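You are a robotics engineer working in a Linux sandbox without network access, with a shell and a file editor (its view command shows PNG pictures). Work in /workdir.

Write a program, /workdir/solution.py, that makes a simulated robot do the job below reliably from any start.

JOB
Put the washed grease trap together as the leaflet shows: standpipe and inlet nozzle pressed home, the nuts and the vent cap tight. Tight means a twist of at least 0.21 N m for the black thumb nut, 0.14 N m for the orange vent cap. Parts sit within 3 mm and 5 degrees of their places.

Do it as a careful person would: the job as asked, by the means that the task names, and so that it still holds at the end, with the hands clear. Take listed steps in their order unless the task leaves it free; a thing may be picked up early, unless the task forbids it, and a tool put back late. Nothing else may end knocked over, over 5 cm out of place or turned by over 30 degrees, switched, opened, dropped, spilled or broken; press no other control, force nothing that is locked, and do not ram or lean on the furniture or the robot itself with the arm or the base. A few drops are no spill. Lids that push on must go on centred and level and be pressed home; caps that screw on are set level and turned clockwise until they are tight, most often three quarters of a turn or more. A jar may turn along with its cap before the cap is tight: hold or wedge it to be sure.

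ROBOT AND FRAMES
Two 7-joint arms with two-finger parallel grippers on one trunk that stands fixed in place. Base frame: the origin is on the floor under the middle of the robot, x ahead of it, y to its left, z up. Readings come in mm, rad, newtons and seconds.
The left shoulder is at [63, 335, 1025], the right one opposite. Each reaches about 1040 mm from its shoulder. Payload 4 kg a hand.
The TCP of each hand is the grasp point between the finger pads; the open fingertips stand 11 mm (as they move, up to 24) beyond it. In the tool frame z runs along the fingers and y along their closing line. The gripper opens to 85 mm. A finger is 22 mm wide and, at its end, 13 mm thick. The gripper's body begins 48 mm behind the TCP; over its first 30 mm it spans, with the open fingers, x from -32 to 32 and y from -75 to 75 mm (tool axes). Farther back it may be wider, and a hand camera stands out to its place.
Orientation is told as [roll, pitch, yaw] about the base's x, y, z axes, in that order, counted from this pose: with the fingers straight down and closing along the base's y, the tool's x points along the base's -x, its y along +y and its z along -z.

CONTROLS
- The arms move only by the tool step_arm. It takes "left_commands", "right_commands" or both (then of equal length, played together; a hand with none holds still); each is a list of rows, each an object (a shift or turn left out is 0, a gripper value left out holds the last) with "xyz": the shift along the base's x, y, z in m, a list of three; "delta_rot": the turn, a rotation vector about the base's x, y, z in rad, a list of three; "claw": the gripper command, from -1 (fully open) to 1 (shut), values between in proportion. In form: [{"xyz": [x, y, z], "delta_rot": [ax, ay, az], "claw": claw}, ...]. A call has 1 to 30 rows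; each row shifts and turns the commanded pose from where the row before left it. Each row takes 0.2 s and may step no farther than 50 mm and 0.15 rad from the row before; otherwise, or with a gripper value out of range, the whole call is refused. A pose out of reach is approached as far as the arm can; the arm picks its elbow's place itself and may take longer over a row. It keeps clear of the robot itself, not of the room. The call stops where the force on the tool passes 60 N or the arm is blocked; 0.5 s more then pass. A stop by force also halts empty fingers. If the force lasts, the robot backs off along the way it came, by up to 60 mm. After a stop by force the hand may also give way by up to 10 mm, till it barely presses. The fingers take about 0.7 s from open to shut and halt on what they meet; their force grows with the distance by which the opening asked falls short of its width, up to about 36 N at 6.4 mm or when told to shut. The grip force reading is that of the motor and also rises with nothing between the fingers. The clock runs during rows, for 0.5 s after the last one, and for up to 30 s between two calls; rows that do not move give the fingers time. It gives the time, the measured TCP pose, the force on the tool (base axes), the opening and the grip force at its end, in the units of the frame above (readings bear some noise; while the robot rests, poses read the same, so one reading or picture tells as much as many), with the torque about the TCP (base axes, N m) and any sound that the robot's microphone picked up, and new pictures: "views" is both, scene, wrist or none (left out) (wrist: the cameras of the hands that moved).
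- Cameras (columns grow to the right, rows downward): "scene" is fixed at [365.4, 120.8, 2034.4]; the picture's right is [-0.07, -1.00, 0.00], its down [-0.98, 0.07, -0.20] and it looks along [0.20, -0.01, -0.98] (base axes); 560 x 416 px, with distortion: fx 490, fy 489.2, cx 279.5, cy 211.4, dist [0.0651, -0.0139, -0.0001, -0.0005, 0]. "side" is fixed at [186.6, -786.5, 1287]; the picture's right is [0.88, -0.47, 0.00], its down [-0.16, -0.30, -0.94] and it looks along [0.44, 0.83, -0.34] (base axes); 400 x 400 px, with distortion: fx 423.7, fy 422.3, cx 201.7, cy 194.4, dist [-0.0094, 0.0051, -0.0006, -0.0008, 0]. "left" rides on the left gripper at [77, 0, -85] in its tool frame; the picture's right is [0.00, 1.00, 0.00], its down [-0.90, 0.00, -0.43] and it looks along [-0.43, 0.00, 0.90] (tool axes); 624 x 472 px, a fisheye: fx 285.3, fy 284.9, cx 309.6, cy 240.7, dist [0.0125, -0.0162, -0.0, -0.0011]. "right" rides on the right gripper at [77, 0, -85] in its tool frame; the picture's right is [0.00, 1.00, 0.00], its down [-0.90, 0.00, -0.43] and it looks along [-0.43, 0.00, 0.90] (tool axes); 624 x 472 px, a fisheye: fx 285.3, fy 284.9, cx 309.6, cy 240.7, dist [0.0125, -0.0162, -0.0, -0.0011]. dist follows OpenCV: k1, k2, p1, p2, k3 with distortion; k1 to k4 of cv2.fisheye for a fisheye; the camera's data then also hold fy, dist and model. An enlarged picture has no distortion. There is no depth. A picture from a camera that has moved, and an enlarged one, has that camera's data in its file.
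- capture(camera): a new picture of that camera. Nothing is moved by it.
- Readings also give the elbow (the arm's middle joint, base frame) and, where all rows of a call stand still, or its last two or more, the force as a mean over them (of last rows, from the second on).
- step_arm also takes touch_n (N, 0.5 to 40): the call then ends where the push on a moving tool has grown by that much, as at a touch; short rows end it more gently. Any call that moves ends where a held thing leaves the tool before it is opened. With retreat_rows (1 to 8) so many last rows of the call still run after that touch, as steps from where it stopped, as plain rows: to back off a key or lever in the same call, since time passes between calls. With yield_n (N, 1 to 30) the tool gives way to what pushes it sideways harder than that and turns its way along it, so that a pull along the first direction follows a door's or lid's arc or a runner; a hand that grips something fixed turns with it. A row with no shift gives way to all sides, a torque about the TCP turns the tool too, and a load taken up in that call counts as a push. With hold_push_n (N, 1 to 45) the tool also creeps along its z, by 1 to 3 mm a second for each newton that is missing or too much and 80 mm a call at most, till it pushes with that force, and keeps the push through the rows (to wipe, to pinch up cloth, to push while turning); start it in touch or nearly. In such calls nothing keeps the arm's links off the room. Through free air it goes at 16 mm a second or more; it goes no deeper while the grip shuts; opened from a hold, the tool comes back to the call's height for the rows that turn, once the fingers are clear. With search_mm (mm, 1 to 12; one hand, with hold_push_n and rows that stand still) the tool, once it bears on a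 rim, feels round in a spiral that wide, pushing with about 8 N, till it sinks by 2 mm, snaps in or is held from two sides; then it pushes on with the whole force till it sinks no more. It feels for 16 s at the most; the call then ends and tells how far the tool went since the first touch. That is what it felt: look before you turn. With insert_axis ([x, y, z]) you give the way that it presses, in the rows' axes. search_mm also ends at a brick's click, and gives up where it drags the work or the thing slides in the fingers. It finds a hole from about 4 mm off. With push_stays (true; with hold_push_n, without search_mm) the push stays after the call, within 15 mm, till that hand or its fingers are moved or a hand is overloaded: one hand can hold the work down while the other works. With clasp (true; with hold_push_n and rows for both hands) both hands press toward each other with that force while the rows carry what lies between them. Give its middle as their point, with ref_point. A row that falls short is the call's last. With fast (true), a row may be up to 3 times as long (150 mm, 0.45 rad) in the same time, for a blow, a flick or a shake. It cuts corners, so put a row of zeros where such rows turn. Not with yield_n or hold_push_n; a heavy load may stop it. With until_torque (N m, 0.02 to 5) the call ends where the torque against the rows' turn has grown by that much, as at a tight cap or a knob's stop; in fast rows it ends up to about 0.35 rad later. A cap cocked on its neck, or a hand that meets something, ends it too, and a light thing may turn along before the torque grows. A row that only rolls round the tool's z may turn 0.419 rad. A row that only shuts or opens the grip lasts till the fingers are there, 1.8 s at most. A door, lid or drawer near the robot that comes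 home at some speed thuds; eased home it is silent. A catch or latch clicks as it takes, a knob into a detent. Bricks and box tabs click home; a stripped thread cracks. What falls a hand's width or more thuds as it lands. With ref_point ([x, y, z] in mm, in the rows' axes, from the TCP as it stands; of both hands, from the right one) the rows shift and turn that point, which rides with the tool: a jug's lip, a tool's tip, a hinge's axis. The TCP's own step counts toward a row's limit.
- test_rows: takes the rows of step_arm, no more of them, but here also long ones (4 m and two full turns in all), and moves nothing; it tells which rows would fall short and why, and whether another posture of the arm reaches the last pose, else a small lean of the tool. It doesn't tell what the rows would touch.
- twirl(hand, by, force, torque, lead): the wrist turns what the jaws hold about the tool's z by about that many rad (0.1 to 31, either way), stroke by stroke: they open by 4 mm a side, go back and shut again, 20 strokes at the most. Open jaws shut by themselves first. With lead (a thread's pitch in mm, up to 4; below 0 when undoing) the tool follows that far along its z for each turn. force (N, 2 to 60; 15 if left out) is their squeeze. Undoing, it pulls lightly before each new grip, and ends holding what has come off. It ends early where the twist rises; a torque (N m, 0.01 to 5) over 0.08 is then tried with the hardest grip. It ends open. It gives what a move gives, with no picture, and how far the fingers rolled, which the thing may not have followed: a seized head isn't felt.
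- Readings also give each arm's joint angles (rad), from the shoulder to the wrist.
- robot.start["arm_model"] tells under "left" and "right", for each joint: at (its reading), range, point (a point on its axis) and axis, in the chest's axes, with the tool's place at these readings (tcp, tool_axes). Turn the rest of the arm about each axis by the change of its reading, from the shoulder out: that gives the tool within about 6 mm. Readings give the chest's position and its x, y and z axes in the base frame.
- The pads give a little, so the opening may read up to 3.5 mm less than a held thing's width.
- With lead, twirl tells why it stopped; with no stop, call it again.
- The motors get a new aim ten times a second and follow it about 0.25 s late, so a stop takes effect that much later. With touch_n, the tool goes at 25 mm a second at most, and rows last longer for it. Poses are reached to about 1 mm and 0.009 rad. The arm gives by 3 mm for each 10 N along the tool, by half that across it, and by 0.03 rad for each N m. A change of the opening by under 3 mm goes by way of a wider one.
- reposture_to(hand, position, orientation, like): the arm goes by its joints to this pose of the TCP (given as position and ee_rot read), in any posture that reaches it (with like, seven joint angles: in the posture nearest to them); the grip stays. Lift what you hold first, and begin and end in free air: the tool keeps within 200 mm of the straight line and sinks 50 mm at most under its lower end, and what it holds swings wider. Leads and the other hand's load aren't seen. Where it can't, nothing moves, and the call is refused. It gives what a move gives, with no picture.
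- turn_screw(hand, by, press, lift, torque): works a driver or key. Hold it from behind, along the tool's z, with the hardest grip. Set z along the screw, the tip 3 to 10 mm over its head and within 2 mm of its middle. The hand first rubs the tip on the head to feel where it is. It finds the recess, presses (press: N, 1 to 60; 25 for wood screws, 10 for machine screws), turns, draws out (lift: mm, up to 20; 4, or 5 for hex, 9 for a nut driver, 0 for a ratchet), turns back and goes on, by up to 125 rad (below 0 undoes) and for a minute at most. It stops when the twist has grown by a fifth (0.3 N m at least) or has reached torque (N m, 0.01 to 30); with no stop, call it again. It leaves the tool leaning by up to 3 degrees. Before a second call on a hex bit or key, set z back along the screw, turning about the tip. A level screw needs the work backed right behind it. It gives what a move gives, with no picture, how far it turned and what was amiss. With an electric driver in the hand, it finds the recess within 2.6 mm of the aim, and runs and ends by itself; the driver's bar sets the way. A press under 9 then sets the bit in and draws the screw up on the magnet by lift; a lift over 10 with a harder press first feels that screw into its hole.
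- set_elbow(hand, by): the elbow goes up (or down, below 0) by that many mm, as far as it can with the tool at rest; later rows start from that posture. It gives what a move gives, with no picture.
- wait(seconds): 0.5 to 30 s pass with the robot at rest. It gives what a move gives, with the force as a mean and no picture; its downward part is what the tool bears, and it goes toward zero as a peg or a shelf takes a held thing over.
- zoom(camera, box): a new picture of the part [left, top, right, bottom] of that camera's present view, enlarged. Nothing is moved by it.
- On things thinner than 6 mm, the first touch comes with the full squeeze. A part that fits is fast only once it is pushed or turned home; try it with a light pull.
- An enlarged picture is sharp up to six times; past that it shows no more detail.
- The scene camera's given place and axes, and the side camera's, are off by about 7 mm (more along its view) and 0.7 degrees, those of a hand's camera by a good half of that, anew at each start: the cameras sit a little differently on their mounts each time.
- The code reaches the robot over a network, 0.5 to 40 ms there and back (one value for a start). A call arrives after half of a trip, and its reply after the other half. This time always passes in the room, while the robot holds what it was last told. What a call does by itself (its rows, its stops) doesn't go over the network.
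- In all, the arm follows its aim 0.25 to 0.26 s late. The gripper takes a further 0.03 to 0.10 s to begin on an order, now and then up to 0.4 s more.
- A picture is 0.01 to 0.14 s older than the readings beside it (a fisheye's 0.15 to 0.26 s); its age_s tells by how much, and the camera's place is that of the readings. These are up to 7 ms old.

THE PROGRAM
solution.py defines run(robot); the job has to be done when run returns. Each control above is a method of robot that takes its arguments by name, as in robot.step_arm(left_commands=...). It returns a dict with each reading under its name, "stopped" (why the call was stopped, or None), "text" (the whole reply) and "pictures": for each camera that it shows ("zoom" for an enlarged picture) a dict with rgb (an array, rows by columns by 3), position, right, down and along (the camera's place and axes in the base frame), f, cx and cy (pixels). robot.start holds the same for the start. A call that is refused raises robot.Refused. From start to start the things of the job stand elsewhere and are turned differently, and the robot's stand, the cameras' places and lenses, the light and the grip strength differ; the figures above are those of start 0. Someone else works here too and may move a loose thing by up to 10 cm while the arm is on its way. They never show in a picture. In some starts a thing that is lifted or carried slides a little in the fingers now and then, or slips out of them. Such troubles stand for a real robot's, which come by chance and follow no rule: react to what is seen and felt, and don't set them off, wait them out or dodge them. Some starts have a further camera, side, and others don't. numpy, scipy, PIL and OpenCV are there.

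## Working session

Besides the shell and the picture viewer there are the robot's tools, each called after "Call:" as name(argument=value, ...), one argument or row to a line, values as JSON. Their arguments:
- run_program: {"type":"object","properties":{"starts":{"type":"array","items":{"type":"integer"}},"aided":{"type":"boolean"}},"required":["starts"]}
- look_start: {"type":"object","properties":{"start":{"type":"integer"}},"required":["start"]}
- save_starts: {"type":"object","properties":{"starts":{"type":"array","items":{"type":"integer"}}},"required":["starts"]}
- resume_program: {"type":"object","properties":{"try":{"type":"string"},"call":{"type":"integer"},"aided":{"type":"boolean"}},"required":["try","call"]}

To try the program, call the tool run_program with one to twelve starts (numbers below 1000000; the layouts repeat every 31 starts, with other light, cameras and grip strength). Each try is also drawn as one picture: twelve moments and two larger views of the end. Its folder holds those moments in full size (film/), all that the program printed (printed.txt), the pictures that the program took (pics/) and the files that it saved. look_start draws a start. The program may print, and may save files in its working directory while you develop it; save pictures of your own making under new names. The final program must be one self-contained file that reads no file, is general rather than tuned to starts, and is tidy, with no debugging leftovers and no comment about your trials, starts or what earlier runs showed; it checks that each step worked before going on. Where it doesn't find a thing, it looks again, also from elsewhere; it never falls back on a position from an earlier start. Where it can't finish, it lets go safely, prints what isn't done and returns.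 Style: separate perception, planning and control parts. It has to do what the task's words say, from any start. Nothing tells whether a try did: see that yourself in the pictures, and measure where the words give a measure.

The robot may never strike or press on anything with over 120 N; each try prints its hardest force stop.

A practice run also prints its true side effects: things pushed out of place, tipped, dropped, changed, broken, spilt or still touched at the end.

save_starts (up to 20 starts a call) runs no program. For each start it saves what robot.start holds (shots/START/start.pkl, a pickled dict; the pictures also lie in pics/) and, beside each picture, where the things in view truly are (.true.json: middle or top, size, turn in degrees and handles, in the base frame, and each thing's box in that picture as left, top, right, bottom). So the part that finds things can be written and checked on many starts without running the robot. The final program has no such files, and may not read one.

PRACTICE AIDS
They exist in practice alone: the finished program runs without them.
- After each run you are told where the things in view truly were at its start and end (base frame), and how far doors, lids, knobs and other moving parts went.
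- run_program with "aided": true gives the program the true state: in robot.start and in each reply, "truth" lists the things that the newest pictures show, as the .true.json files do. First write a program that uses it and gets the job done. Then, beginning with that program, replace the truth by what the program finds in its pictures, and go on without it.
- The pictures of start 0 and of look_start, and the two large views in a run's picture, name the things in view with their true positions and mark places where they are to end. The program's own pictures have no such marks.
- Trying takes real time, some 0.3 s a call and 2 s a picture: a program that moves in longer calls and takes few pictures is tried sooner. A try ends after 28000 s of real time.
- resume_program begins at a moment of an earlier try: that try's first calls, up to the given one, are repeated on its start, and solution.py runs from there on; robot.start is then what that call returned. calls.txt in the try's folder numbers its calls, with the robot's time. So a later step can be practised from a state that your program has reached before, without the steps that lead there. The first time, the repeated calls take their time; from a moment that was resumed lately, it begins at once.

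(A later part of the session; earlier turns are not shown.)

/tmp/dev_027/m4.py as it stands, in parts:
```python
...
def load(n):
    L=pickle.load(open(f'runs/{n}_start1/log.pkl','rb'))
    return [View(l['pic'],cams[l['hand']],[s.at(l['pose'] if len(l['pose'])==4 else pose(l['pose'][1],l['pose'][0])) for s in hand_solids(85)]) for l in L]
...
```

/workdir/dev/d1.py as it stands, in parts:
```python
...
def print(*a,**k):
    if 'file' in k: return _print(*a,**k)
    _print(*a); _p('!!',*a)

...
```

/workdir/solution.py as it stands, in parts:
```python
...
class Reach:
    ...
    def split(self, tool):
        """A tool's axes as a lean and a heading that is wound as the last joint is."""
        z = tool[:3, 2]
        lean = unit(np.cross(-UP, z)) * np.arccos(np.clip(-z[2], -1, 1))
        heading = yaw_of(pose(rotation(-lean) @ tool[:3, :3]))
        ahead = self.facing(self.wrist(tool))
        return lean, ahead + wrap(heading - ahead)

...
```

View /tmp/m1.png

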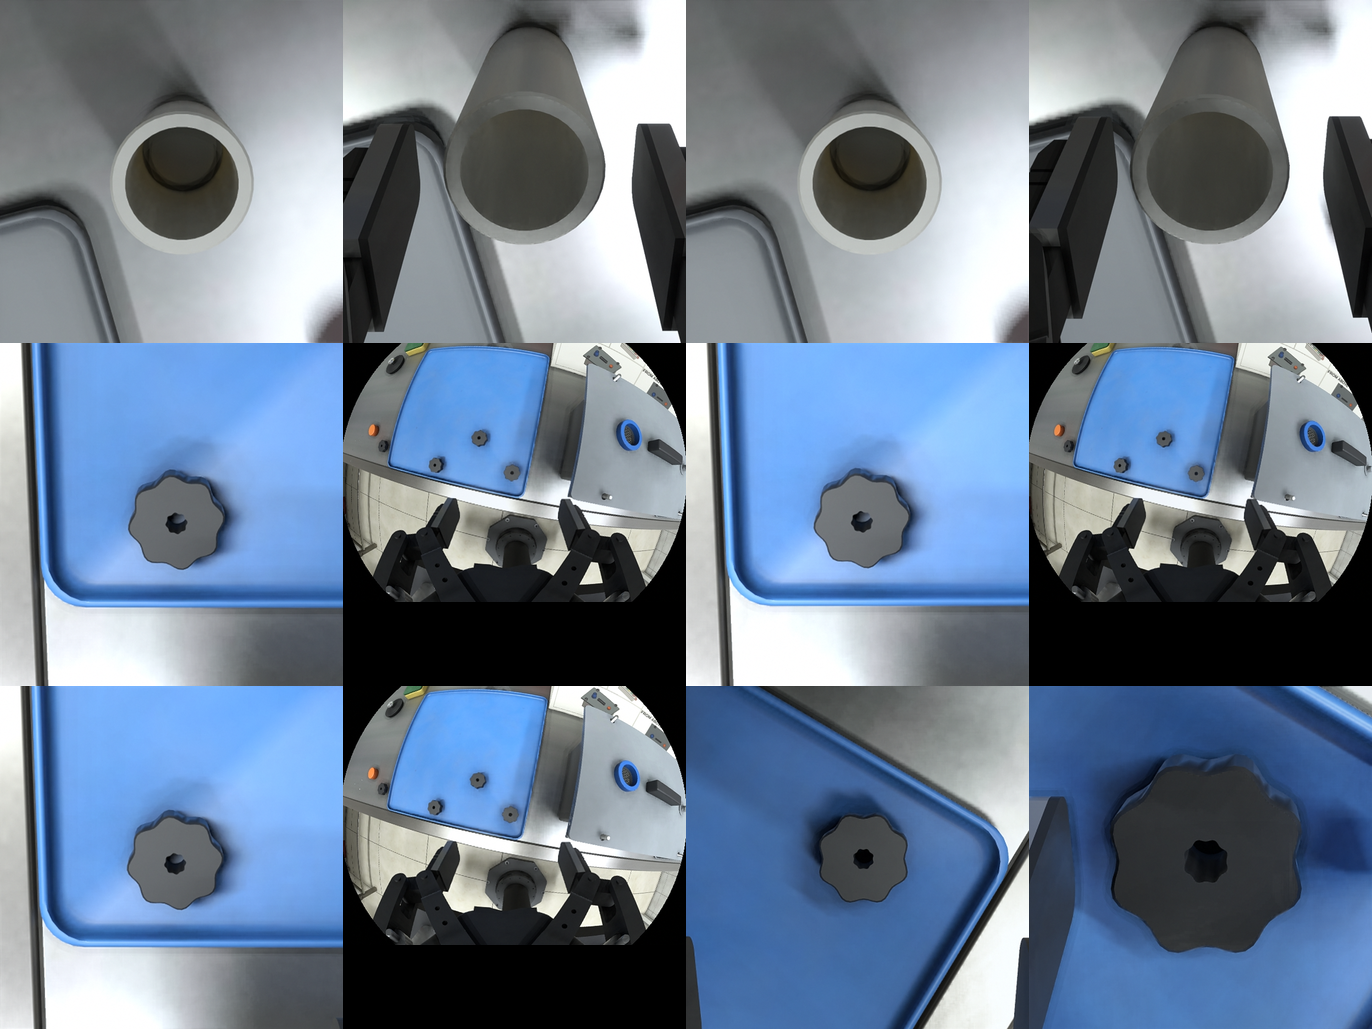

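```bash
cd /workdir; grep -n "bad_grips" solution.py; grep -n "^class World" -A130 solution.py
```

```text
937:        self.bad_grips = []
1113:                           above(solids, frame), ways, world.bad_grips)
1740:            self.world.bad_grips.append(tool_for())
1747:            self.world.bad_grips.append(arm.tool)
1764:            self.world.bad_grips.append(arm.tool)
1781:                self.world.bad_grips.append(arm.tool)
929:class World:
930-    """The things of the job, what else is in the way, the level spots that may be free,
931-    the tool's poses at grips that went wrong, and the yaw along the bench."""
932-
933-    def __init__(self):
934-        self.things = []
935-        self.fixtures = []
936-        self.free_spots = []
937-        self.bad_grips = []
938-        self.along = 0.0
939-
940-    def every(self, kind):
941-        return [thing for thing in self.things if thing.kind is kind]
942-
943-    def loose(self, kind):
944-        return [thing for thing in self.every(kind) if not thing.fitted]
945-
946-    def base(self):
947-        """The thing that the next part goes on: the lid once it is on, else the tank."""
948-        return [thing for thing in self.every(TANK) + self.every(LID) if thing.fitted][-1]
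949-
950-    def move_base(self, frame):
951-        change = frame @ inverse(self.base().frame)
952-        for thing in self.things:
953-            if thing.fitted:
954-                thing.frame = change @ thing.frame
955-
956-    def riders(self, thing):
957-        """The parts that are fitted on top of a thing."""
958-        return [other for other in self.things if thing.kind is LID and thing.fitted
959-                and other.fitted and other.frame[2, 3] > thing.frame[2, 3]]
960-
961-    def looks(self, thing):
962-        kind = thing.kind
963-        for rider in self.riders(thing):
964-            kind = kind.carrying(rider.kind, inverse(thing.frame) @ rider.frame)
965-        return kind
966-
967-    def solids(self, without=None):
968-        gone = [without] + self.riders(without) if without else []
969-        return self.fixtures + [solid for thing in self.things if thing not in gone
970-                                for solid in thing.solids()]
971-
972-    def standing_room(self, places, decks):
973-        """Those of the places on the bench where no known thing stands; with decks, also
974-        the free ones on the tank's floor and on the lid."""
975-        places = places.copy()
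976-        for thing in sorted(self.things, key=lambda thing: thing.frame[2, 3]):
977-            local = np.abs(apply(inverse(thing.frame), places * [1, 1, 0])[:, :2])
978-            size = np.abs(part_points(thing.kind)).max(axis=0)[:2]
979-            places[(local < size + 2).all(axis=1), 2] = 0
980-            deck = thing.kind.deck
981-            if decks and deck:
982-                top = raised(thing.frame, 2 * deck.half[2])
983-                probes = places * [1, 1, 0] + UP * (top[2, 3] + 5)
984-                room = np.min([solid.distance(probes) for solid in above(thing.solids(), top)], 0)
985-                places[(local < deck.half[:2]).all(axis=1) & (room > 10), 2] = top[2, 3]
986-        return places[places[:, 2] > 0]
987-
988-    def ceiling(self, without=None):
989-        """The height above which a hand and its load pass over all things of the job."""
990-        tops = [thing.frame[2, 3] + thing.kind.height for thing in self.things
991-                if thing is not without]
992-        return max(tops + [BENCH + STUD_TOP]) + 18
993-
994-
995-@functools.lru_cache(None)
996-def hand_points(opening):
997-    solids = hand_solids(opening) + [CAMERA_BODY]
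998-    return np.vstack([solid.skin(6 if solid.half.max() < 80 else 14) for solid in solids])
999-
1000-
1001-@functools.lru_cache(None)
1002-def swept_points(opening, width):
1003-    """The hand with its fingers both at an opening and shut on a width."""
1004-    shut = [solid.skin(3) for solid in finger_solids(width)[::3] + finger_solids(opening)[::3]]
1005-    return np.vstack([hand_points(opening)] + shut)
1006-
1007-
1008-@functools.lru_cache(None)
1009-def part_points(kind):
1010-    return np.vstack([solid.skin(8) for solid in kind.bulk])
1011-
1012-
1013-def clearance(points, solids, most=10.0):
1014-    """The distance from the points to the nearest solid, up to most."""
1015-    room = most
1016-    low, high = points.min(axis=0), points.max(axis=0)
1017-    for solid in solids:
1018-        middle, half = solid.frame[:3, 3], solid.extent() + most
1019-        if (middle - half < high).all() and (middle + half > low).all():
1020-            near = points[(np.abs(points - middle) < half).all(axis=1)]
1021-            room = min(room, solid.distance(near).min(initial=most))
1022-    return room
1023-
1024-
1025-def above(solids, frame):
1026-    """The solids that rise beside a part, without those that it stands on."""
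1027-    return [solid for solid in solids if solid.frame[2, 3] + solid.extent()[2] > frame[2, 3] + 2]
1028-
1029-
1030-def route(reach, start, goal, points, ceiling):
1031-    """Poses that rise, cross with all the points (tool frame) above the ceiling, and descend."""
1032-
1033-    def aloft(tool):
1034-        return raised(tool, max(0.0, ceiling - (points @ tool[2, :3]).min() - tool[2, 3]))
1035-
1036-    if length((goal - start)[:2, 3]) < 15 and length(turn_between(start, goal)) < 0.15:
1037-        poses = reach.line(start, goal, 25)
1038-    else:
1039-        crossing = [aloft(tool) for tool in reach.line(aloft(start), aloft(goal), 35)]
1040-        poses = reach.line(start, aloft(start), 25) + crossing + reach.line(aloft(goal), goal, 25)
1041-    return [reach.drawn_in(tool) for tool in poses]
1042-
1043-
1044-def grasp_pose(kind, frame, heading, lean, cant=0.0):
1045-    """The tool with its pads on a part's upright axis. It leans about the closing line,
1046-    and is canted about the heading."""
1047-    depth = kind.grip.bite / 2
1048-    height = kind.height - kind.grip.bite + depth * np.cos(lean) + 11 * abs(np.sin(lean))
1049-    pad = frame[:3, 3] + UP * height
1050-    axes = tool_axes(heading, lean)
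1051-    tool = pose(axes, pad - axes[:, 2] * (fingertip(kind.grip.width) - depth))
1052-    return turned(tool, cant * np.array([np.cos(heading), np.sin(heading), 0]), pad)
1053-
1054-
1055-@dataclass
1056-class Grasp:
1057-    """One way of having a part in the hand where it stands; the fingers stay higher by shy."""
1058-
1059-    heading: float
```

```bash
cd /workdir; grep -n "^def plan_grasp" -B60 -A70 solution.py; sed -n 1985,2030p solution.py
```

```text
    def do(self, step):
        """Does one step of the leaflet, in a few attempts if need be."""
        for attempts_left in range(4, -1, -1):
            try:
                thing = self.choose(step)
                if not (step.thread and self.engaged(thing, step)):
                    arm = self.bring(thing, step)
                if step.thread:
                    arm = self.screw(thing, step)
                self.check(arm, thing, step)
                thing.fitted = True
                return
            except Missing as missing:
                if not attempts_left:
                    raise
                print(f"{missing}; looking again")
                self.find_again(missing.thing, step)
            except Failure as failure:
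                if isinstance(failure, Lost) or not attempts_left:
                    raise
                print(f"{failure}; trying again")

    def withdraw(self, arm):
        """Sets down what a hand still holds and takes the hand clear."""
        if arm.load is not None:
            self.set_down(arm, arm.origin)
        if self.world.things:
            self.park(arm)


def run(robot):
    fitter = Fitter(robot)
    undone = list(STEPS)
    try:
        fitter.find_tank()
        fitter.survey()
        while undone:
            fitter.do(undone[0])
            undone.pop(0)
    except (Failure, robot.Refused) as failure:
        print(f"Stopped: {failure}. Not done: {', '.join(step.kind.name for step in undone)}.")
    for arm in fitter.arms.values():
        try:
            fitter.withdraw(arm)
        except (Failure, robot.Refused) as failure:
            print(f"The {arm.hand} hand could not be taken clear: {failure}.")
```

```bash
cd /workdir; sed -n 1055,1215p solution.py; grep -n "fixtures" solution.py
```

```text
@dataclass
class Grasp:
    """One way of having a part in the hand where it stands; the fingers stay higher by shy."""

    heading: float
    lean: float
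    cant: float
    shy: float
    side: int
    merit: float = 0.0

    def tool(self, kind, frame, canted=True):
        heading = yaw_of(frame) + self.heading
        return grasp_pose(kind, raised(frame, self.shy), heading, self.lean, self.cant * canted)


def grasps(reach, kind, frame, lean, opening, rise, solids, ways=((0.0, 0.0),), bad=()):
    """The best grasps, in any of the ways (cant and shy), that are clear of the solids and
    from which the hand can rise straight. Those that close as a bad one did count less."""
    if kind.grip.across is None:
        headings = np.arange(24) * 15 * DEG
    else:
        headings = kind.grip.across + np.array([90, -90]) * DEG
    points, found = swept_points(opening, kind.grip.width), []
    for (side, heading), (cant, shy) in itertools.product(enumerate(headings), ways):
        grasp = Grasp(heading, lean, cant, shy, side)
        tool = grasp.tool(kind, frame)
        slack = min(reach.slack(tool), reach.slack(raised(tool, rise)))
        room = clearance(apply(tool, points), solids) if slack >= 0 else 0
        if room >= (0.5 if shy else 2):
            repeats = sum(length((tool - other)[:3, 3]) < 20
                          and abs(tool[:3, 1] @ other[:3, 1]) > 0.94 for other in bad)
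            grasp.merit = (8 * np.sqrt(room) + 1.5 * np.sqrt(min(slack, 40)) - 20 * repeats
                           - 1.5 * reach.angles(tool)[2] ** 2 - 70 * abs(cant) - 1.5 * shy)
            found.append(grasp)
    return sorted(found, key=lambda grasp: -grasp.merit)[:4]


@dataclass
class Transfer:
    """How one arm takes a part to a place; spin is the part's yaw there, against the place's."""

    hand: str
    grasp: Grasp
    spin: float


def plan_transfer(reaches, world, thing, frame, goal, entry):
    """The best way to take a thing from a pose to the goal, which it must enter straight
    from entry above; None if no arm can."""
    kind, solids = thing.kind, world.solids(without=thing)
    ways = [(cant, 0.0) for cant in np.unique(np.linspace(-1, 1, 5) * kind.grip.cant)]
    ways += [(0.0, shy) for shy in np.arange(kind.grip.spare, 4, -7.5)]
    leans, ranked = np.arange(0 if kind.symmetry else -35, 51, 5) * DEG, []
    for (hand, reach), lean in itertools.product(reaches.items(), leans):
        ends = grasps(reach, kind, goal, lean, kind.grip.loose, entry + 8, above(solids, goal))
        if ends:
            picks = grasps(reach, kind, frame, lean, kind.grip.wide, kind.grip.rise,
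                           above(solids, frame), ways, world.bad_grips)
            ranked += [(pick.merit + end.merit - 14 * abs(lean - 10 * DEG), hand, pick, end)
                       for pick in picks for end in ends
                       if kind.symmetry != 1 or pick.side == end.side]
    for _, hand, pick, end in sorted(ranked, key=lambda option: -option[0])[:25]:
        start, finish = pick.tool(kind, frame), end.tool(kind, goal)
        load = apply(inverse(pick.tool(kind, frame, canted=False)) @ frame, part_points(kind))
        points = np.vstack([hand_points(kind.grip.loose), load])
        way = route(reaches[hand], start, finish, points, world.ceiling(thing))
        aside = [tool for tool in way
                 if min(length((tool - end)[:2, 3]) for end in (start, finish)) > 3]
        if all(clearance(apply(tool, points), solids) > 3 for tool in aside):
            return Transfer(hand, pick, end.heading - pick.heading)
    return None


def plan_relay(reaches, world, thing, goal, entry):
    """A free spot where the thing can be set down and gripped anew for the goal, and the
    transfer to that spot; None if there is none."""
    solids, spots = world.solids(without=thing), [] if thing.kind.sway else world.free_spots
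    for spot in sorted(spots, key=lambda spot: length((spot - goal)[:2, 3])):
        free = clearance(apply(spot, part_points(thing.kind)), above(solids, spot)) > 8
        if free and plan_transfer(reaches, world, thing, spot, goal, entry):
            transfer = plan_transfer(reaches, world, thing, thing.frame, spot, 5)
            if transfer:
                return spot, transfer
    return None


@dataclass
class Stroke:
    """The arc, clockwise from the first heading to the last, on which a hand turns a nut."""

    hand: str
    lean: float
    first: float
    last: float


def plan_stroke(reaches, world, thing, frame):
    """The longest clear arc round a nut or cap that sits at this pose; None if there is none."""
    kind, solids = thing.kind, above(world.solids(without=thing), frame)
    solids = [solid for solid in solids if solid.distance(frame[None, :3, 3])[0] > 5]
    best, best_merit = None, 0.0
    for (hand, reach), lean in itertools.product(reaches.items(), np.arange(0, 51, 5) * DEG):

        def clear(heading):
            tool = grasp_pose(kind, frame, heading, lean)
            return (reach.slack(tool) > 8 and reach.slack(raised(tool, 20)) > 0
                    and clearance(apply(tool, hand_points(kind.grip.loose)), solids) > 4)

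        headings = reach.facing(frame[:3, 3]) + np.arange(110, -111, -10) * DEG
        for arc in [list(arc) for free, arc in itertools.groupby(headings, clear) if free]:
            merit = arc[0] - arc[-1] - 0.8 * lean
            if arc[0] - arc[-1] > 55 * DEG and merit > best_merit:
                best, best_merit = Stroke(hand, lean, arc[0], arc[-1]), merit
    return best


# ---------------------------------------------------------------------------
# Control
# ---------------------------------------------------------------------------

FULL_OPENING = 85.0
ROWS_PER_CALL = 30
DOWN = [0, 0, -1]


class Link:
    """The line to the robot; keeps its latest readings."""

    def __init__(self, robot):
        self.robot = robot
        self.latest = robot.start
        self.heard = ""

    def call(self, control, **arguments):
        reply = getattr(self.robot, control)(**arguments)
        if "left_position" in reply:
            self.latest = reply
        self.heard += "".join(line for line in reply["text"].splitlines()
                              if line.startswith("heard"))
        return reply


class Arm:
    """Moves one arm and reads it. Rows count from the commanded pose, the aim."""

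    def __init__(self, link, hand):
        self.link = link
        self.hand = hand
        self.reach = Reach(link.robot.start, hand)
        self.aim = self.tool
        self.load = None
        self.held = None
        self.origin = None
        self.tare = 0.0

    def reading(self, name):
        return self.link.latest[f"{self.hand}_{name}"]

    @property
    def tool(self):
935:        self.fixtures = []
969:        return self.fixtures + [solid for thing in self.things if thing not in gone
1634:        self.note_fixtures(views)
1647:    def note_fixtures(self, views):
1658:                world.fixtures += Thing(kind, frame).solids()
1660:        world.fixtures += [post.at(thing.frame) for thing in baffles for post in RACK_POSTS]
```

```bash
cd /workdir; sed -n 1590,1715p solution.py; sed -n 1850,1920p solution.py; grep -n "TRAY" solution.py; grep -n "^NUT" -A8 solution.py
```

```text
        """Updates where the tank is, and looks for it if it has gone; tells if it had stayed."""
        base = self.world.base()
        views = [self.view(arm)] + self.watch(arm, base)
        found = self.locate(views, base, standing(base.kind, 2, 0))
        if found.good(0.6, 60) and apart(base.kind, base.frame, found.frame) < 2:
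            self.world.move_base(between(base.frame, found.frame, 0.35))
        elif found.good(0.6, 60):
            if found.support > self.locate(views, base, np.zeros(6), reaches=()).support + 0.2:
                self.world.move_base(found.frame)
        elif found.count >= 40 and found.support < 0.5:
            if not self.find_base_again(self.use(arm.hand)):
                raise Failure("the tank was not found again")
            return False
        return True

    def look_along(self, shift=0.0):
        """Views along the bench to both sides of the tank."""
        tank = self.world.every(TANK)[0].frame
        stations = [apply(tank, [x + shift, 0, 0]) for x in (-520, -270, 0, 270, 520)]
        views = []
        for station in sorted(stations, key=bearing, reverse=True):
            arm = self.use(self.nearest_hand(station))
            self.open_aloft(arm)
            views += self.look_over(arm, station + UP * 60 * (length(station - tank[:3, 3]) < 200))
        return views

    def behind_tank(self, distance):
        """A frame that lies along the bench, so far behind the tank."""
        frame = level(*self.world.base().frame[:2, 3], BENCH, self.world.along)
        return shifted(frame, distance * np.sign(frame[:3, 1] @ frame[:3, 3]) * frame[:3, 1])

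    def bench(self):
        """The places round the tank that a hand may reach."""
        places = grid(self.behind_tank(60), 800, 310)
        spans = [np.linalg.norm((places - reach.shoulder)[:, :2], axis=1)
                 for reach in self.reaches.values()]
        return places[np.min(spans, axis=0) < 950]

    def survey(self):
        """Finds the parts and what else stands round the tank."""
        views, world = self.look_along(), self.world
        world.along = yaw_of(world.base().frame)
        for kind, count in FLAT_PARTS:
            self.add_found(views, kind, world.standing_room(self.bench(), decks=False), count)
        self.note_fixtures(views)
        for kind, count in ROUND_PARTS:
            self.add_found(views, kind, world.standing_room(self.bench(), decks=False), count)

    def add_found(self, views, kind, places, count=1):
        """Adds up to count things of a kind that are seen on the places and not yet known."""
        known = self.world.every(kind)
        views = [view.behind(self.world.solids()) for view in views]
        yaws = kind.yaws() if kind.symmetry else [self.world.along]
        new = [found for found in search(views, kind, places, count + len(known), yaws)
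               if not any(alike(kind, found.frame, thing.frame, 15, np.pi) for thing in known)]
        self.world.things += [Thing(kind, found.frame) for found in new[:count]]

    def note_fixtures(self, views):
        """Adds the baffles' rack, the blue tray and the leaflet to what is in the way."""
        world = self.world
        baffles = world.every(GREEN) + world.every(YELLOW)
        world.along = yaw_of((baffles + world.every(TANK))[0].frame)
        views = [view.behind(world.solids()) for view in views]
        yaws = world.along + np.array([0, np.pi])
        for kind, places in ((TRAY, grid(self.behind_tank(0), 620, 300, 6)),
                             (LEAFLET, grid(self.behind_tank(220), 380, 150, 6))):
            for found in search(views, kind, places, yaws=yaws, height=1):
                frame = level(*found.frame[:2, 3], BENCH, yaw_of(found.frame))
                world.fixtures += Thing(kind, frame).solids()
                world.free_spots += [frame @ spot for spot in TRAY_SPOTS if kind is TRAY]
        world.fixtures += [post.at(thing.frame) for thing in baffles for post in RACK_POSTS]

    def goal(self, step):
        return self.world.every(step.on)[0].frame @ step.place

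    def seek(self, views, step, region):
        """Adds a part for the step that is seen in a region or on the way into its place."""
        way_in = step.kind.spot * [1, 1, 0] + UP * np.arange(0, step.entry + 12, 2)[:, None]
        places = [self.world.standing_room(region, decks=True), apply(self.goal(step), way_in)]
        self.add_found(views, step.kind, np.vstack(places))

    def find_again(self, thing, step):
        """Forgets where a part was and looks for it round there."""
        self.world.things.remove(thing)
        place = np.array([*thing.frame[:2, 3], BENCH + 30])
        if length((thing.frame - self.world.base().frame)[:2, 3]) < 190:
            place[2] = BENCH + FLANGE - 20
        arm = self.use(self.nearest_hand(place))
        self.open_aloft(arm)
        views = self.look_over(arm, place)
        closer = lookout(arm.reach, place, 260, 25 * DEG, 0.6 * arm.reach.side)
        if closer is not None:
            views.append(self.view_from(arm, closer))
        self.seek(views, step, grid(thing.frame, 220, 220))

    def choose(self, step):
        """The loose part that is to be fitted in a step."""
        for _ in range(3):
            if not self.world.loose(step.kind):
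                self.seek(self.look_along(next(self.shifts)), step, self.bench())
        if not self.world.loose(step.kind):
            raise Lost(f"no {step.kind.name} was found")
        goal = self.goal(step)
        things = sorted(self.world.loose(step.kind),
                        key=lambda thing: length((thing.frame - goal)[:2, 3]))
        for thing in things if len(things) > 1 else []:
            if self.engaged(thing, step) or self.transfer(thing, step):
                return thing
        return things[0]

    def engaged(self, thing, step):
        """Whether a part already stands in the way into its place."""
        gap = (thing.frame - self.goal(step))[:3, 3]
        most = step.thread.travel + 3 if step.thread else step.entry - 3
        return length(gap[:2]) < 3.5 and -6 < gap[2] < most

    def transfer(self, thing, step):
        return plan_transfer(self.reaches, self.world, thing, thing.frame, self.goal(step),
                             step.entry)


class Fitter(Scout):
    """Grips, carries, fits and tightens the parts."""

    def face_view(self, arm, thing):
        """A pose that looks at the face of a baffle, where least stands before it."""
            return True
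        arm.aim = arm.tool
        arm.move(raised(arm.aim, 1.8), 1)
        fast = arm.weigh() - arm.tare > 2.5
        arm.move(raised(arm.aim, -3.5), 1)
        return fast

    def let_go(self, arm):
        thing, arm.load = arm.load, None
        thing.frame = upright(thing.frame)
        arm.grip(thing.kind.grip.loose)
        arm.move(arm.reach.drawn_in(raised(arm.aim, thing.kind.grip.bite + 6)), 8)

    def set_down(self, arm, frame):
        self.lift(arm)
        self.travel(arm, self.hold_at(arm, raised(frame, 36)))
        self.look_at_load(arm, from_side=False)
        arm.settle(self.hold_at(arm, raised(frame, 34)))
        self.lower(arm, frame, 3)
        self.let_go(arm)

    def carry(self, thing, transfer, put):
        """Picks a part up and puts it as told; if that fails, it goes back where it was."""
        arm = self.use(transfer.hand, thing.frame[:3, 3])
        self.pick(arm, thing, transfer.grasp)
        try:
            put(arm)
        except Failure:
            if arm.load is not None:
                self.set_down(self.use(arm.hand), arm.origin)
            raise
        if arm.origin[2, 3] < BENCH + 6 and not thing.kind.sway:
            self.world.free_spots.append(arm.origin)
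        return arm

    def bring(self, thing, step):
        """Takes a part to its place, by way of a free spot if no one grasp will do."""
        transfer = self.transfer(thing, step)
        if transfer is None:
            relay = plan_relay(self.reaches, self.world, thing, self.goal(step), step.entry)
            if relay is not None:
                spot = relay[0] @ level(yaw=relay[1].spin)
                self.carry(thing, relay[1], lambda arm: self.set_down(arm, spot))
                transfer = self.transfer(thing, step)
        if transfer is None:
            self.world.things.remove(thing)
            raise Failure(f"no hand can take the {thing.kind.name} to its place")
        arm = self.carry(thing, transfer, lambda arm: self.insert(arm, step, transfer.spin))
        self.let_go(arm)
        return arm

    def swing(self, arm, tool_at, heading, pace, **options):
        """Takes the hand round a nut to a heading; returns why it stopped early, or None."""
        start = arm.reach.split(arm.aim)[1]
        headings = np.linspace(start, heading, int(abs(heading - start) / pace) + 2)[1:]
        return arm.follow([tool_at(one) for one in headings], **options)

    def run_down(self, arm, step, stroke, tool_at):
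        """Turns a nut or cap with a light grip, stroke by stroke, till it resists."""
        grip, thread = step.kind.grip, step.thread
        quick = {"pace": 0.4, "fast": True} if stroke.lean < 6 * DEG else {"pace": 0.145}
        turns = thread.travel / thread.pitch + 3
        for _ in range(int(turns * 2 * np.pi / (stroke.first - stroke.last))):
            self.swing(arm, tool_at, stroke.first, **quick)
            arm.grip(grip.width - 4)
            seated = self.swing(arm, tool_at, stroke.last, until_torque=0.11, **quick)
            arm.grip(grip.loose)
            if seated:
                return

    def tighten(self, arm, thing, step, stroke, tool_at):
316:TRAY = Kind("blue tray", [Piece(box((-160, 160), (-162.5, 162.5), (9, 9)), "blue", mark=True)],
318:TRAY_SPOTS = [level(x, y, 3.5) for x in (-100, 0, 100) for y in (-100, 0, 100)]
1654:        for kind, places in ((TRAY, grid(self.behind_tank(0), 620, 300, 6)),
1659:                world.free_spots += [frame @ spot for spot in TRAY_SPOTS if kind is TRAY]
307:NUT = Kind("thumb nut", [Piece(cylinder(14.15, (4, 17)), "black"), hole(3.3, 17, "any")],
308-           17, Grip(29.4, 13.5, spare=7))
309-CAP = Kind("vent cap", [Piece(cylinder(14.75, (2, 18.3)), "orange")],
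310-           19, Grip(29.7, 15, spare=7))
311-NOZZLE = Kind("inlet nozzle", [Piece(cylinder(15.2, (17, 52)), "blue"),
312-                               Piece(cylinder(13.3, (0, 13)), "blue"),
313-                               Piece(cylinder(20, (12, 18)), "blue"), hole(11, 54.5, "black")],
314-              55, Grip(31.2, 28, spare=14))
315-
```

```bash
cd /workdir; sed -n 576,680p runs/037_start10444/calls.txt | tr '\n' ';'; echo; cat dev/sv.py; cat dev/x8.py; cat dev/b.sh; cat dev/build.sh
```

```text
576 970.8 s step_arm;577 971.5 s step_arm;578 977.7 s step_arm;579 978.7 s wait;580 978.7 s zoom;581 980.8 s step_arm;582 981.8 s step_arm;583 988.3 s step_arm;584 989.4 s step_arm;585 990.2 s step_arm;586 993.9 s step_arm;587 994.9 s wait;588 994.9 s capture;589 997.1 s step_arm;590 998.1 s wait;591 998.1 s capture;592 1001.2 s step_arm;593 1002.3 s wait;594 1002.3 s capture;595 1005.0 s step_arm;596 1006.0 s wait;597 1006.0 s capture;598 1031.0 s step_arm;599 1031.7 s step_arm;600 1037.9 s step_arm;601 1038.9 s wait;602 1038.9 s zoom;603 1041.0 s step_arm;604 1042.6 s step_arm;605 1049.4 s step_arm;606 1050.7 s step_arm;607 1051.4 s step_arm;608 1055.2 s step_arm;609 1056.2 s wait;610 1056.2 s capture;611 1058.3 s step_arm;612 1059.4 s wait;613 1059.4 s capture;614 1062.5 s step_arm;615 1063.5 s wait;616 1063.5 s capture;617 1066.3 s step_arm;618 1067.3 s wait;619 1067.3 s capture;620 1094.8 s step_arm;621 1098.9 s step_arm;622 1099.9 s wait;623 1099.9 s zoom;624 1102.0 s step_arm;625 1103.8 s step_arm;626 1104.8 s wait;627 1104.8 s zoom;628 1105.8 s step_arm;629 1106.5 s step_arm;630 1108.1 s wait;631 1109.2 s step_arm;632 1110.3 s step_arm;633 1111.8 s wait;634 1115.4 s step_arm;635 1116.4 s wait;636 1116.4 s zoom;637 1117.6 s wait;638 1117.6 s capture;639 1118.8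 s step_arm;640 1125.1 s step_arm;641 1126.2 s wait;642 1126.2 s zoom;643 1127.5 s step_arm;644 1128.5 s wait;645 1128.5 s zoom;646 1129.5 s step_arm;647 1130.2 s step_arm;648 1131.3 s step_arm;649 1133.8 s step_arm;650 1134.7 s step_arm;651 1135.8 s step_arm;652 1141.4 s step_arm;653 1142.5 s step_arm;654 1146.3 s step_arm;655 1147.3 s wait;656 1147.3 s zoom;657 1148.4 s step_arm;658 1150.1 s step_arm;659 1151.1 s wait;660 1151.1 s zoom;661 1152.1 s step_arm;662 1152.9 s step_arm;663 1155.0 s step_arm;664 1156.5 s step_arm;665 1160.3 s step_arm;666 1161.2 s step_arm;667 1165.0 s step_arm;668 1165.9 s step_arm;669 1169.8 s step_arm;670 1171.1 s step_arm;671 1174.9 s step_arm;672 1175.8 s step_arm;673 1179.6 s step_arm;674 1180.5 s step_arm;675 1184.3 s step_arm;676 1185.3 s step_arm;677 1189.1 s step_arm;678 1190.0 s step_arm;679 1193.8 s step_arm;680 1194.7 s step_arm;
import sys; sys.path.insert(0,'/workdir/dev')
from tools import *
def state(run,i=0):
    st=pickle.load(open(f'/workdir/runs/{run}/state{i:02d}.pkl','rb')); w=World()
    w.things=[Thing(KINDS[n],F,b) for n,F,b in st['things']]; w.fixtures=[Solid(*s) for s in st['fix']]; w.free_spots=st['spots']
    return st,w
def surveys(run):
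    fs=sorted(glob.glob(f'/workdir/runs/{run}/survey*.pkl'),key=lambda s:int(s.split('survey')[1][:-4]))
    return fs
def views(f): return [mkview(d) for d in pickle.load(open(f,'rb'))]
def truth(s):
    T={}
    for f in glob.glob(f'/workdir/shots/{s%31}/pics/*.true.json'):
        for t in json.load(open(f))['things']: T[(t['name'],tuple(np.round(np.array(t['centre'])/10)))]=t
    return list(T.values())

# ---- how much further do the nuts turn after the job
import resource
_F=[None]
_wrap(Fitter,'__init__',lambda r,s,robot:_F.__setitem__(0,s))
_run2=run
def _yaw(f,thing):
    ts=[t for t in f.link.latest.get('truth',[]) if length(np.array(t['centre'])-apply(thing.frame,[0,0,9]))<8]
    return round(ts[0]['yaw']) if ts else None
def _probe(f):
    for step in STEPS:
        if not step.thread: continue
        try: goal=f.goal(step)
        except IndexError: return
        ts=[t for t in f.world.every(step.kind) if t.fitted and length((t.frame-goal)[:3,3])<5]
        if not ts: continue
        thing=ts[0]; kind=thing.kind; height=goal[2,3]
        stroke=plan_stroke(f.reaches,f.world,thing,level(*thing.frame[:2,3],height))
        if stroke is None: continue
        tool_at=lambda h:grasp_pose(kind,level(*thing.frame[:2,3],height),h,stroke.lean)
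        arm=f.use(stroke.hand); arm.grip(kind.grip.loose); mid=(stroke.first+stroke.last)/2
        f.reach_round(arm,thing,lambda:tool_at(mid)); out=[]
        for k in range(3):
            f.swing(arm,tool_at,mid+27*DEG,0.145); arm.grip(0); out.append(f'|y{_yaw(f,thing)}')
            for i in range(1,7):
                f.swing(arm,tool_at,mid+(27-9*i)*DEG,0.035)
                out.append(f"{arm.twist_about(thing.frame[:3,3]):.2f}/{_yaw(f,thing)}")
            force=arm.reading('grasp_force'); arm.grip(kind.grip.loose)
        _p('PROBE',kind.name,round(stroke.lean/DEG),force,' '.join(out))
        arm.move(arm.reach.drawn_in(raised(arm.aim,25)),8)
def run(robot):
    _run2(robot); _p('===== STEP 13 end, MB',resource.getrusage(0).ru_maxrss/1e3)
    if PROBE and 'truth' in robot.start:
        try: _probe(_F[0])
        except Failure as e: _p('probe failed',e)
        for arm in _F[0].arms.values(): _F[0].withdraw(arm)
PROBE=False
#!/bin/bash
# b.sh [RESUME] [LAST]
echo "RESUME=${1:-None}; LAST=${2:-13}" > /tmp/opt.py; /workdir/dev/build.sh /workdir/dev/d1.py /tmp/opt.py $3
#!/bin/bash
cd /workdir; cat dev/p[0-9]*.py "$@" > solution.py; python3 -m py_compile solution.py
```

```bash
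cd /workdir; for d in runs/*; do echo "$(stat -c %y $d/calls.txt 2>/dev/null | cut -c12-19) $d $(tail -1 $d/calls.txt 2>/dev/null)"; done | sort -k2 | tail -75 | awk '{print}' | head -80; grep -n "    def move" -B2 -A48 solution.py | sed -n 1,90p
```

```text
00:00:00 runs/023_start7 598 1150.5 s step_arm
00:00:00 runs/023_start8 1008 1914.2 s step_arm
00:00:00 runs/023_start9 1063 2081.0 s step_arm
00:00:00 runs/024_start0 463 779.7 s step_arm
00:00:00 runs/024_start3 1115 1870.0 s step_arm
00:00:00 runs/024_start4 1129 1904.0 s step_arm
00:00:00 runs/024_start5 1102 1868.0 s step_arm
00:00:00 runs/024_start6 711 1157.6 s step_arm
00:00:00 runs/024_start7 1405 2397.8 s step_arm
00:00:00 runs/025_start0 1250 2149.7 s step_arm
00:00:00 runs/025_start14 64 146.3 s step_arm
00:00:00 runs/025_start18 1240 2081.5 s step_arm
00:00:00 runs/025_start5 1288 2165.2 s step_arm
00:00:00 runs/025_start6 952 1726.5 s step_arm
00:00:00 runs/025_start7 1220 2050.7 s step_arm
00:00:00 runs/026_start1 976 1707.3 s step_arm
00:00:00 runs/026_start11 979 1678.6 s step_arm
00:00:00 runs/026_start12 1014 1758.0 s step_arm
00:00:00 runs/026_start13 970 1660.0 s step_arm
00:00:00 runs/026_start14 983 1620.4 s step_arm
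00:00:00 runs/026_start2 1063 1823.4 s step_arm
00:00:00 runs/026_start37 1022 1786.6 s step_arm
00:00:00 runs/027_start132 965 1644.4 s step_arm
00:00:00 runs/027_start16 509 866.9 s step_arm
00:00:00 runs/027_start17 970 1678.6 s step_arm
00:00:00 runs/027_start19 993 1733.9 s step_arm
00:00:00 runs/027_start41 996 1669.5 s step_arm
00:00:00 runs/027_start65 1030 1754.5 s step_arm
00:00:00 runs/027_start97 1052 1833.4 s step_arm
00:00:00 runs/028_start109 1026 1766.2 s step_arm
00:00:00 runs/028_start16 1097 1902.5 s step_arm
00:00:00 runs/028_start36 990 1736.0 s step_arm
00:00:00 runs/028_start38 997 1755.2 s step_arm
00:00:00 runs/028_start45 966 1632.9 s step_arm
00:00:00 runs/028_start49 1058 1809.9 s step_arm
00:00:00 runs/028_start62 1064 1900.7 s step_arm
00:00:00 runs/029_start20 975 1666.8 s step_arm
00:00:00 runs/029_start21 1084 1833.8 s step_arm
00:00:00 runs/029_start22 1044 1841.3 s step_arm
00:00:00 runs/029_start23 1059 1832.0 s step_arm
00:00:00 runs/029_start24 1048 1819.1 s step_arm
00:00:00 runs/029_start25 354 623.1 s step_arm
00:00:00 runs/030_start25 167 313.3 s zoom
00:00:00 runs/031_start25 144 278.3 s step_arm
00:00:00 runs/032_start12 1042 1811.6 s step_arm
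00:00:00 runs/032_start16 1132 1970.2 s step_arm
00:00:00 runs/032_start2 1175 2043.0 s step_arm
00:00:00 runs/032_start25 655 1087.5 s step_arm
00:00:00 runs/032_start87 661 1118.1 s step_arm
00:00:00 runs/032_start9 1067 1927.4 s step_arm
00:00:00 runs/033_start0 49 94.9 s step_arm
00:00:00 runs/034_start26 1034 1729.3 s step_arm
00:00:00 runs/034_start27 1023 1747.8 s step_arm
00:00:00 runs/034_start28 1130 1968.6 s step_arm
00:00:00 runs/034_start29 1059 1797.4 s step_arm
00:00:00 runs/034_start30 1040 1767.7 s step_arm
00:00:00 runs/034_start40 1057 1862.1 s step_arm
00:00:00 runs/034_start56 625 1041.9 s step_arm
00:00:00 runs/035_start1017 1153 2050.3 s step_arm
00:00:00 runs/035_start118 1110 2002.4 s step_arm
00:00:00 runs/035_start1284 1178 2148.4 s step_arm
00:00:00 runs/035_start1782 1072 1805.2 s step_arm
00:00:00 runs/035_start342 1065 1845.6 s step_arm
00:00:00 runs/035_start535 1051 1826.5 s step_arm
00:00:00 runs/035_start723 1284 2207.7 s step_arm
00:00:00 runs/036_start2404 1094 1895.4 s step_arm
00:00:00 runs/036_start3111 1045 1850.6 s step_arm
00:00:00 runs/036_start4567 1028 1677.4 s step_arm
00:00:00 runs/036_start5821 1116 1984.4 s step_arm
00:00:00 runs/036_start6006 1015 1799.3 s step_arm
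00:00:00 runs/037_start10444 1199 2190.2 s step_arm
00:00:00 runs/037_start12021 1182 1987.3 s step_arm
00:00:00 runs/037_start7273 1003 1767.4 s step_arm
00:00:00 runs/037_start8118 1025 1787.5 s step_arm
00:00:00 runs/037_start9350 1023 1776.7 s step_arm
948-        return [thing for thing in self.every(TANK) + self.every(LID) if thing.fitted][-1]
949-
950:    def move_base(self, frame):
951-        change = frame @ inverse(self.base().frame)
952-        for thing in self.things:
953-            if thing.fitted:
954-                thing.frame = change @ thing.frame
955-
956-    def riders(self, thing):
957-        """The parts that are fitted on top of a thing."""
958-        return [other for other in self.things if thing.kind is LID and thing.fitted
959-                and other.fitted and other.frame[2, 3] > thing.frame[2, 3]]
960-
961-    def looks(self, thing):
962-        kind = thing.kind
963-        for rider in self.riders(thing):
964-            kind = kind.carrying(rider.kind, inverse(thing.frame) @ rider.frame)
965-        return kind
966-
967-    def solids(self, without=None):
968-        gone = [without] + self.riders(without) if without else []
969-        return self.fixtures + [solid for thing in self.things if thing not in gone
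970-                                for solid in thing.solids()]
971-
972-    def standing_room(self, places, decks):
973-        """Those of the places on the bench where no known thing stands; with decks, also
974-        the free ones on the tank's floor and on the lid."""
975-        places = places.copy()
976-        for thing in sorted(self.things, key=lambda thing: thing.frame[2, 3]):
977-            local = np.abs(apply(inverse(thing.frame), places * [1, 1, 0])[:, :2])
978-            size = np.abs(part_points(thing.kind)).max(axis=0)[:2]
979-            places[(local < size + 2).all(axis=1), 2] = 0
980-            deck = thing.kind.deck
981-            if decks and deck:
982-                top = raised(thing.frame, 2 * deck.half[2])
983-                probes = places * [1, 1, 0] + UP * (top[2, 3] + 5)
984-                room = np.min([solid.distance(probes) for solid in above(thing.solids(), top)], 0)
985-                places[(local < deck.half[:2]).all(axis=1) & (room > 10), 2] = top[2, 3]
986-        return places[places[:, 2] > 0]
987-
988-    def ceiling(self, without=None):
989-        """The height above which a hand and its load pass over all things of the job."""
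990-        tops = [thing.frame[2, 3] + thing.kind.height for thing in self.things
991-                if thing is not without]
992-        return max(tops + [BENCH + STUD_TOP]) + 18
993-
994-
995-@functools.lru_cache(None)
996-def hand_points(opening):
997-    solids = hand_solids(opening) + [CAMERA_BODY]
998-    return np.vstack([solid.skin(6 if solid.half.max() < 80 else 14) for solid in solids])
--
1254-        return self.play(rows, **options)
1255-
1256:    def move(self, goal, step=25.0, **options):
1257-        return self.follow(self.reach.line(self.aim, goal, step), **options)
1258-
1259-    def miss(self, goal):
1260-        """How far the tool is from a pose, with a degree counted as a millimetre."""
1261-        tool = self.tool
1262-        return max(length((goal - tool)[:3, 3]), length(turn_between(tool, goal)) / DEG)
1263-
1264-    def settle(self, goal, within=0.6):
1265-        """Brings the tool, in free air, as close to a nearby pose as it will come."""
1266-        self.move(goal)
1267-        for _ in range(8):
1268-            if self.miss(goal) < within:
1269-                break
1270-            self.aim = between(goal, self.tool, 0.6 if self.miss(goal) < 2 else 1.0)
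1271-            self.follow([goal])
1272-
1273-    def reposture(self, goal):
1274-        """Goes by the joints to a pose, with the elbow up; tells whether there was a way."""
1275-        angles = Rotation.from_matrix(goal[:3, :3] @ READING_ZERO).as_euler("xyz")
1276-        try:
1277-            self.link.call("reposture_to", hand=self.hand, position=goal[:3, 3].tolist(),
1278-                           orientation=angles.tolist(), like=self.reach.joints(goal))
1279-        except self.link.robot.Refused:
1280-            return False
1281-        self.aim = self.tool
1282-        return True
1283-
1284-    def grip(self, opening):
1285-        self.play([{"claw": float(np.clip(1 - 2 * opening / FULL_OPENING, -1, 1))}])
1286-
1287-    def feel_for_hole(self, push):
1288-        self.play([{}] * 5, hold_push_n=push, search_mm=5, insert_axis=DOWN)
1289-        self.aim = self.tool
1290-
1291-    def weigh(self):
```

```bash
cd /workdir; grep -l "touched too early" runs/*/printed.txt | while read f; do echo "== $f"; grep -B4 -m2 "touched too early" $f | cut -c1-420; done | tail -60; grep -n "    def follow" -A40 solution.py; grep -n "    def travel" -A22 solution.py
```

```text
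== runs/025_start6/printed.txt
the siphon bell or something beside it was touched too early; looking again
the thumb nut or something beside it was touched too early; looking again
== runs/028_start49/printed.txt
the strainer basket slipped out of the fingers; looking again
the thumb nut or something beside it was touched too early; looking again
== runs/032_start16/printed.txt
the thumb nut or something beside it was touched too early; looking again
== runs/034_start28/printed.txt
the siphon bell is not between the fingers; looking again
the lid slipped out of the fingers; looking again
the thumb nut or something beside it was touched too early; looking again
== runs/036_start2404/printed.txt
the thumb nut or something beside it was touched too early; looking again
== runs/037_start10444/printed.txt
the standpipe is not between the fingers; looking again
the thumb nut or something beside it was touched too early; looking again
the thumb nut or something beside it was touched too early; looking again
1245:    def follow(self, poses, **options):
1246-        rows = []
1247-        longest, widest = (145, 0.44) if options.get("fast") else (49, 0.148)
1248-        for goal in poses:
1249-            shift, turn = goal[:3, 3] - self.aim[:3, 3], turn_between(self.aim, goal)
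1250-            count = int(max(1, np.ceil(length(shift) / longest), np.ceil(length(turn) / widest)))
1251-            rows += [{"xyz": (shift / count / 1000).tolist(),
1252-                      "delta_rot": (turn / count).tolist()}] * count
1253-            self.aim = goal
1254-        return self.play(rows, **options)
1255-
1256-    def move(self, goal, step=25.0, **options):
1257-        return self.follow(self.reach.line(self.aim, goal, step), **options)
1258-
1259-    def miss(self, goal):
1260-        """How far the tool is from a pose, with a degree counted as a millimetre."""
1261-        tool = self.tool
1262-        return max(length((goal - tool)[:3, 3]), length(turn_between(tool, goal)) / DEG)
1263-
1264-    def settle(self, goal, within=0.6):
1265-        """Brings the tool, in free air, as close to a nearby pose as it will come."""
1266-        self.move(goal)
1267-        for _ in range(8):
1268-            if self.miss(goal) < within:
1269-                break
1270-            self.aim = between(goal, self.tool, 0.6 if self.miss(goal) < 2 else 1.0)
1271-            self.follow([goal])
1272-
1273-    def reposture(self, goal):
1274-        """Goes by the joints to a pose, with the elbow up; tells whether there was a way."""
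1275-        angles = Rotation.from_matrix(goal[:3, :3] @ READING_ZERO).as_euler("xyz")
1276-        try:
1277-            self.link.call("reposture_to", hand=self.hand, position=goal[:3, 3].tolist(),
1278-                           orientation=angles.tolist(), like=self.reach.joints(goal))
1279-        except self.link.robot.Refused:
1280-            return False
1281-        self.aim = self.tool
1282-        return True
1283-
1284-    def grip(self, opening):
1285-        self.play([{"claw": float(np.clip(1 - 2 * opening / FULL_OPENING, -1, 1))}])
1432:    def travel(self, arm, goal):
1433-        if not self.head_for(arm, goal):
1434-            raise Failure(f"the {arm.hand} arm does not get where it should")
1435-
1436-    def headroom(self, arm, tool):
1437-        """How far a tool pose must rise for the hand and its load to pass over all things."""
1438-        return self.world.ceiling(arm.load) - apply(tool, arm.points())[:, 2].min()
1439-
1440-    def open_aloft(self, arm):
1441-        """Opens the fingers fully, once they are above all things."""
1442-        if self.headroom(arm, arm.aim) > 0:
1443-            self.go(arm, raised(arm.aim, self.headroom(arm, arm.aim)))
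1444-        arm.grip(FULL_OPENING)
1445-
1446-    def check_load(self, arm, stopped=None):
1447-        """Notes where the load is now; raises if it is no longer in the fingers."""
1448-        if arm.load is not None:
1449-            thing, width = arm.load, arm.load.kind.grip.width
1450-            thing.frame = arm.tool @ arm.held
1451-            if arm.opening < width - min(5, 0.6 * width) or "left the tool" in (stopped or ""):
1452-                arm.load = None
1453-                arm.grip(thing.kind.grip.wide)
1454-                raise Missing(thing, "slipped out of the fingers")
```

```bash
cd /workdir; cat > /tmp/ev.py <<'E'
import glob,json,os,sys
for d in sys.argv[1:]:
    fs=sorted(glob.glob(d+'/pics/*.json'),key=lambda f:int(os.path.basename(f).split('_')[0]))
    fs=[f for f in fs if 'true' not in f]
    n=[os.path.basename(f)[:-5] for f in fs]
    print('==',d)
    for i in range(60,len(n)-3):
        if 'zoom' in n[i] and all('zoom' not in x for x in n[i+1:i+4]):
            print([ (n[k],[round(x) for x in json.load(open(fs[k]))['position']]) for k in (i-1,i,i+1)])
E
python3 /tmp/ev.py runs/036_start2404 runs/036_start3111 runs/036_start5821 runs/037_start9350 runs/034_start28 runs/032_start16 runs/028_start49; sed -n 1218,1245p solution.py; sed -n 1395,1435p solution.py
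```

```text
== runs/036_start2404
[('535_zoom', [476, -334, 1261]), ('540_zoom', [583, 256, 1122]), ('549_left', [520, 196, 1132])]
== runs/036_start3111
[('841_zoom', [670, 519, 1134]), ('845_zoom', [670, 519, 966]), ('852_left', [551, 484, 1130])]
== runs/036_start5821
[('596_zoom', [639, 251, 1148]), ('600_zoom', [644, 254, 983]), ('606_left', [562, 246, 1130])]
== runs/037_start9350
[('595_zoom', [568, 260, 1141]), ('599_zoom', [595, 290, 976]), ('620_left', [508, 257, 1131])]
== runs/034_start28
[('360_zoom', [753, -649, 1121]), ('364_zoom', [750, -650, 987]), ('371_right', [640, -596, 1132])]
[('479_zoom', [540, 232, 1261]), ('484_zoom', [711, 237, 1140]), ('489_left', [710, 235, 994])]
[('557_zoom', [466, -378, 1260]), ('562_zoom', [531, 196, 1133]), ('571_left', [470, 160, 1130])]
== runs/032_start16
[('519_zoom', [557, -245, 1258]), ('524_zoom', [628, 350, 1118]), ('532_left', [561, 280, 1131])]
== runs/028_start49
[('399_zoom', [721, -212, 1135]), ('403_zoom', [733, -215, 1026]), ('415_right', [634, -254, 1133])]
[('517_zoom', [491, -285, 1260]), ('522_zoom', [544, 296, 1119]), ('530_left', [442, 246, 1131])]

    @property
    def opening(self):
        return self.reading("gripper_width")

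    @property
    def wound(self):
        """Whether the arm has wound one of its turning joints round toward its end."""
        return np.abs(self.reading("joint angles")[0:5:2]).max() > 2.3

    def points(self):
        """The surface of the hand and its load, in the tool frame."""
        hand = hand_points(round(self.opening))
        if self.load is None:
            return hand
        return np.vstack([hand, apply(self.held, part_points(self.load.kind))])

    def play(self, rows, **options):
        """Plays rows in as few calls as may be; returns why it stopped early, or None."""
        for first in range(0, len(rows), ROWS_PER_CALL):
            commands = {f"{self.hand}_commands": rows[first:first + ROWS_PER_CALL]}
            stopped = self.link.call("step_arm", **commands, **options)["stopped"]
            if stopped:
                self.aim = self.tool
                return stopped
        return None

    def follow(self, poses, **options):
SURVEY_VIEWS = [(-190, 290, 0, 0), (-50, 310, 20, -12), (110, 380, 50, 12)]
SLIPS = [(0, 0), (0, 10), (0, -10), (9, 0), (0, 22), (0, -22), (9, 12), (9, -12)]


class Mover:
    """Takes the hands about the bench, one at a time, and lets them look."""

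    def __init__(self, robot):
        self.link = Link(robot)
        self.arms = {hand: Arm(self.link, hand) for hand in HANDS}
        self.eyes = Eyes(self.link)
        self.world = World()
        self.posts = {}
        self.gauged = []

    def go(self, arm, goal):
        """Goes toward a pose over all that stands about; tells whether the hand got as near
        to it as the arm reaches."""
        way = route(arm.reach, arm.aim, goal, arm.points(), self.world.ceiling(arm.load))
        stopped = arm.follow(way + way[-1:])
        self.check_load(arm, stopped)
        if stopped:
            raise Failure(f"the {arm.hand} arm met something on its way")
        arrived = arm.miss(way[-1]) < 5
        arm.aim = arm.aim if arrived else arm.tool
        return arrived

    def head_for(self, arm, goal):
        """Goes toward a pose; if the arm's joints wind up on the way or it does not get
        there, it sets them right and goes again. Tells whether it arrived."""
        if (self.go(arm, goal) or self.go(arm, goal)) and not arm.wound:
            return True
        rest = arm.reach.upright_arm(arm.aim)
        self.go(arm, rest)
        arm.reposture(rest)
        return self.go(arm, goal) or self.go(arm, goal)

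    def travel(self, arm, goal):
        if not self.head_for(arm, goal):
            raise Failure(f"the {arm.hand} arm does not get where it should")
```

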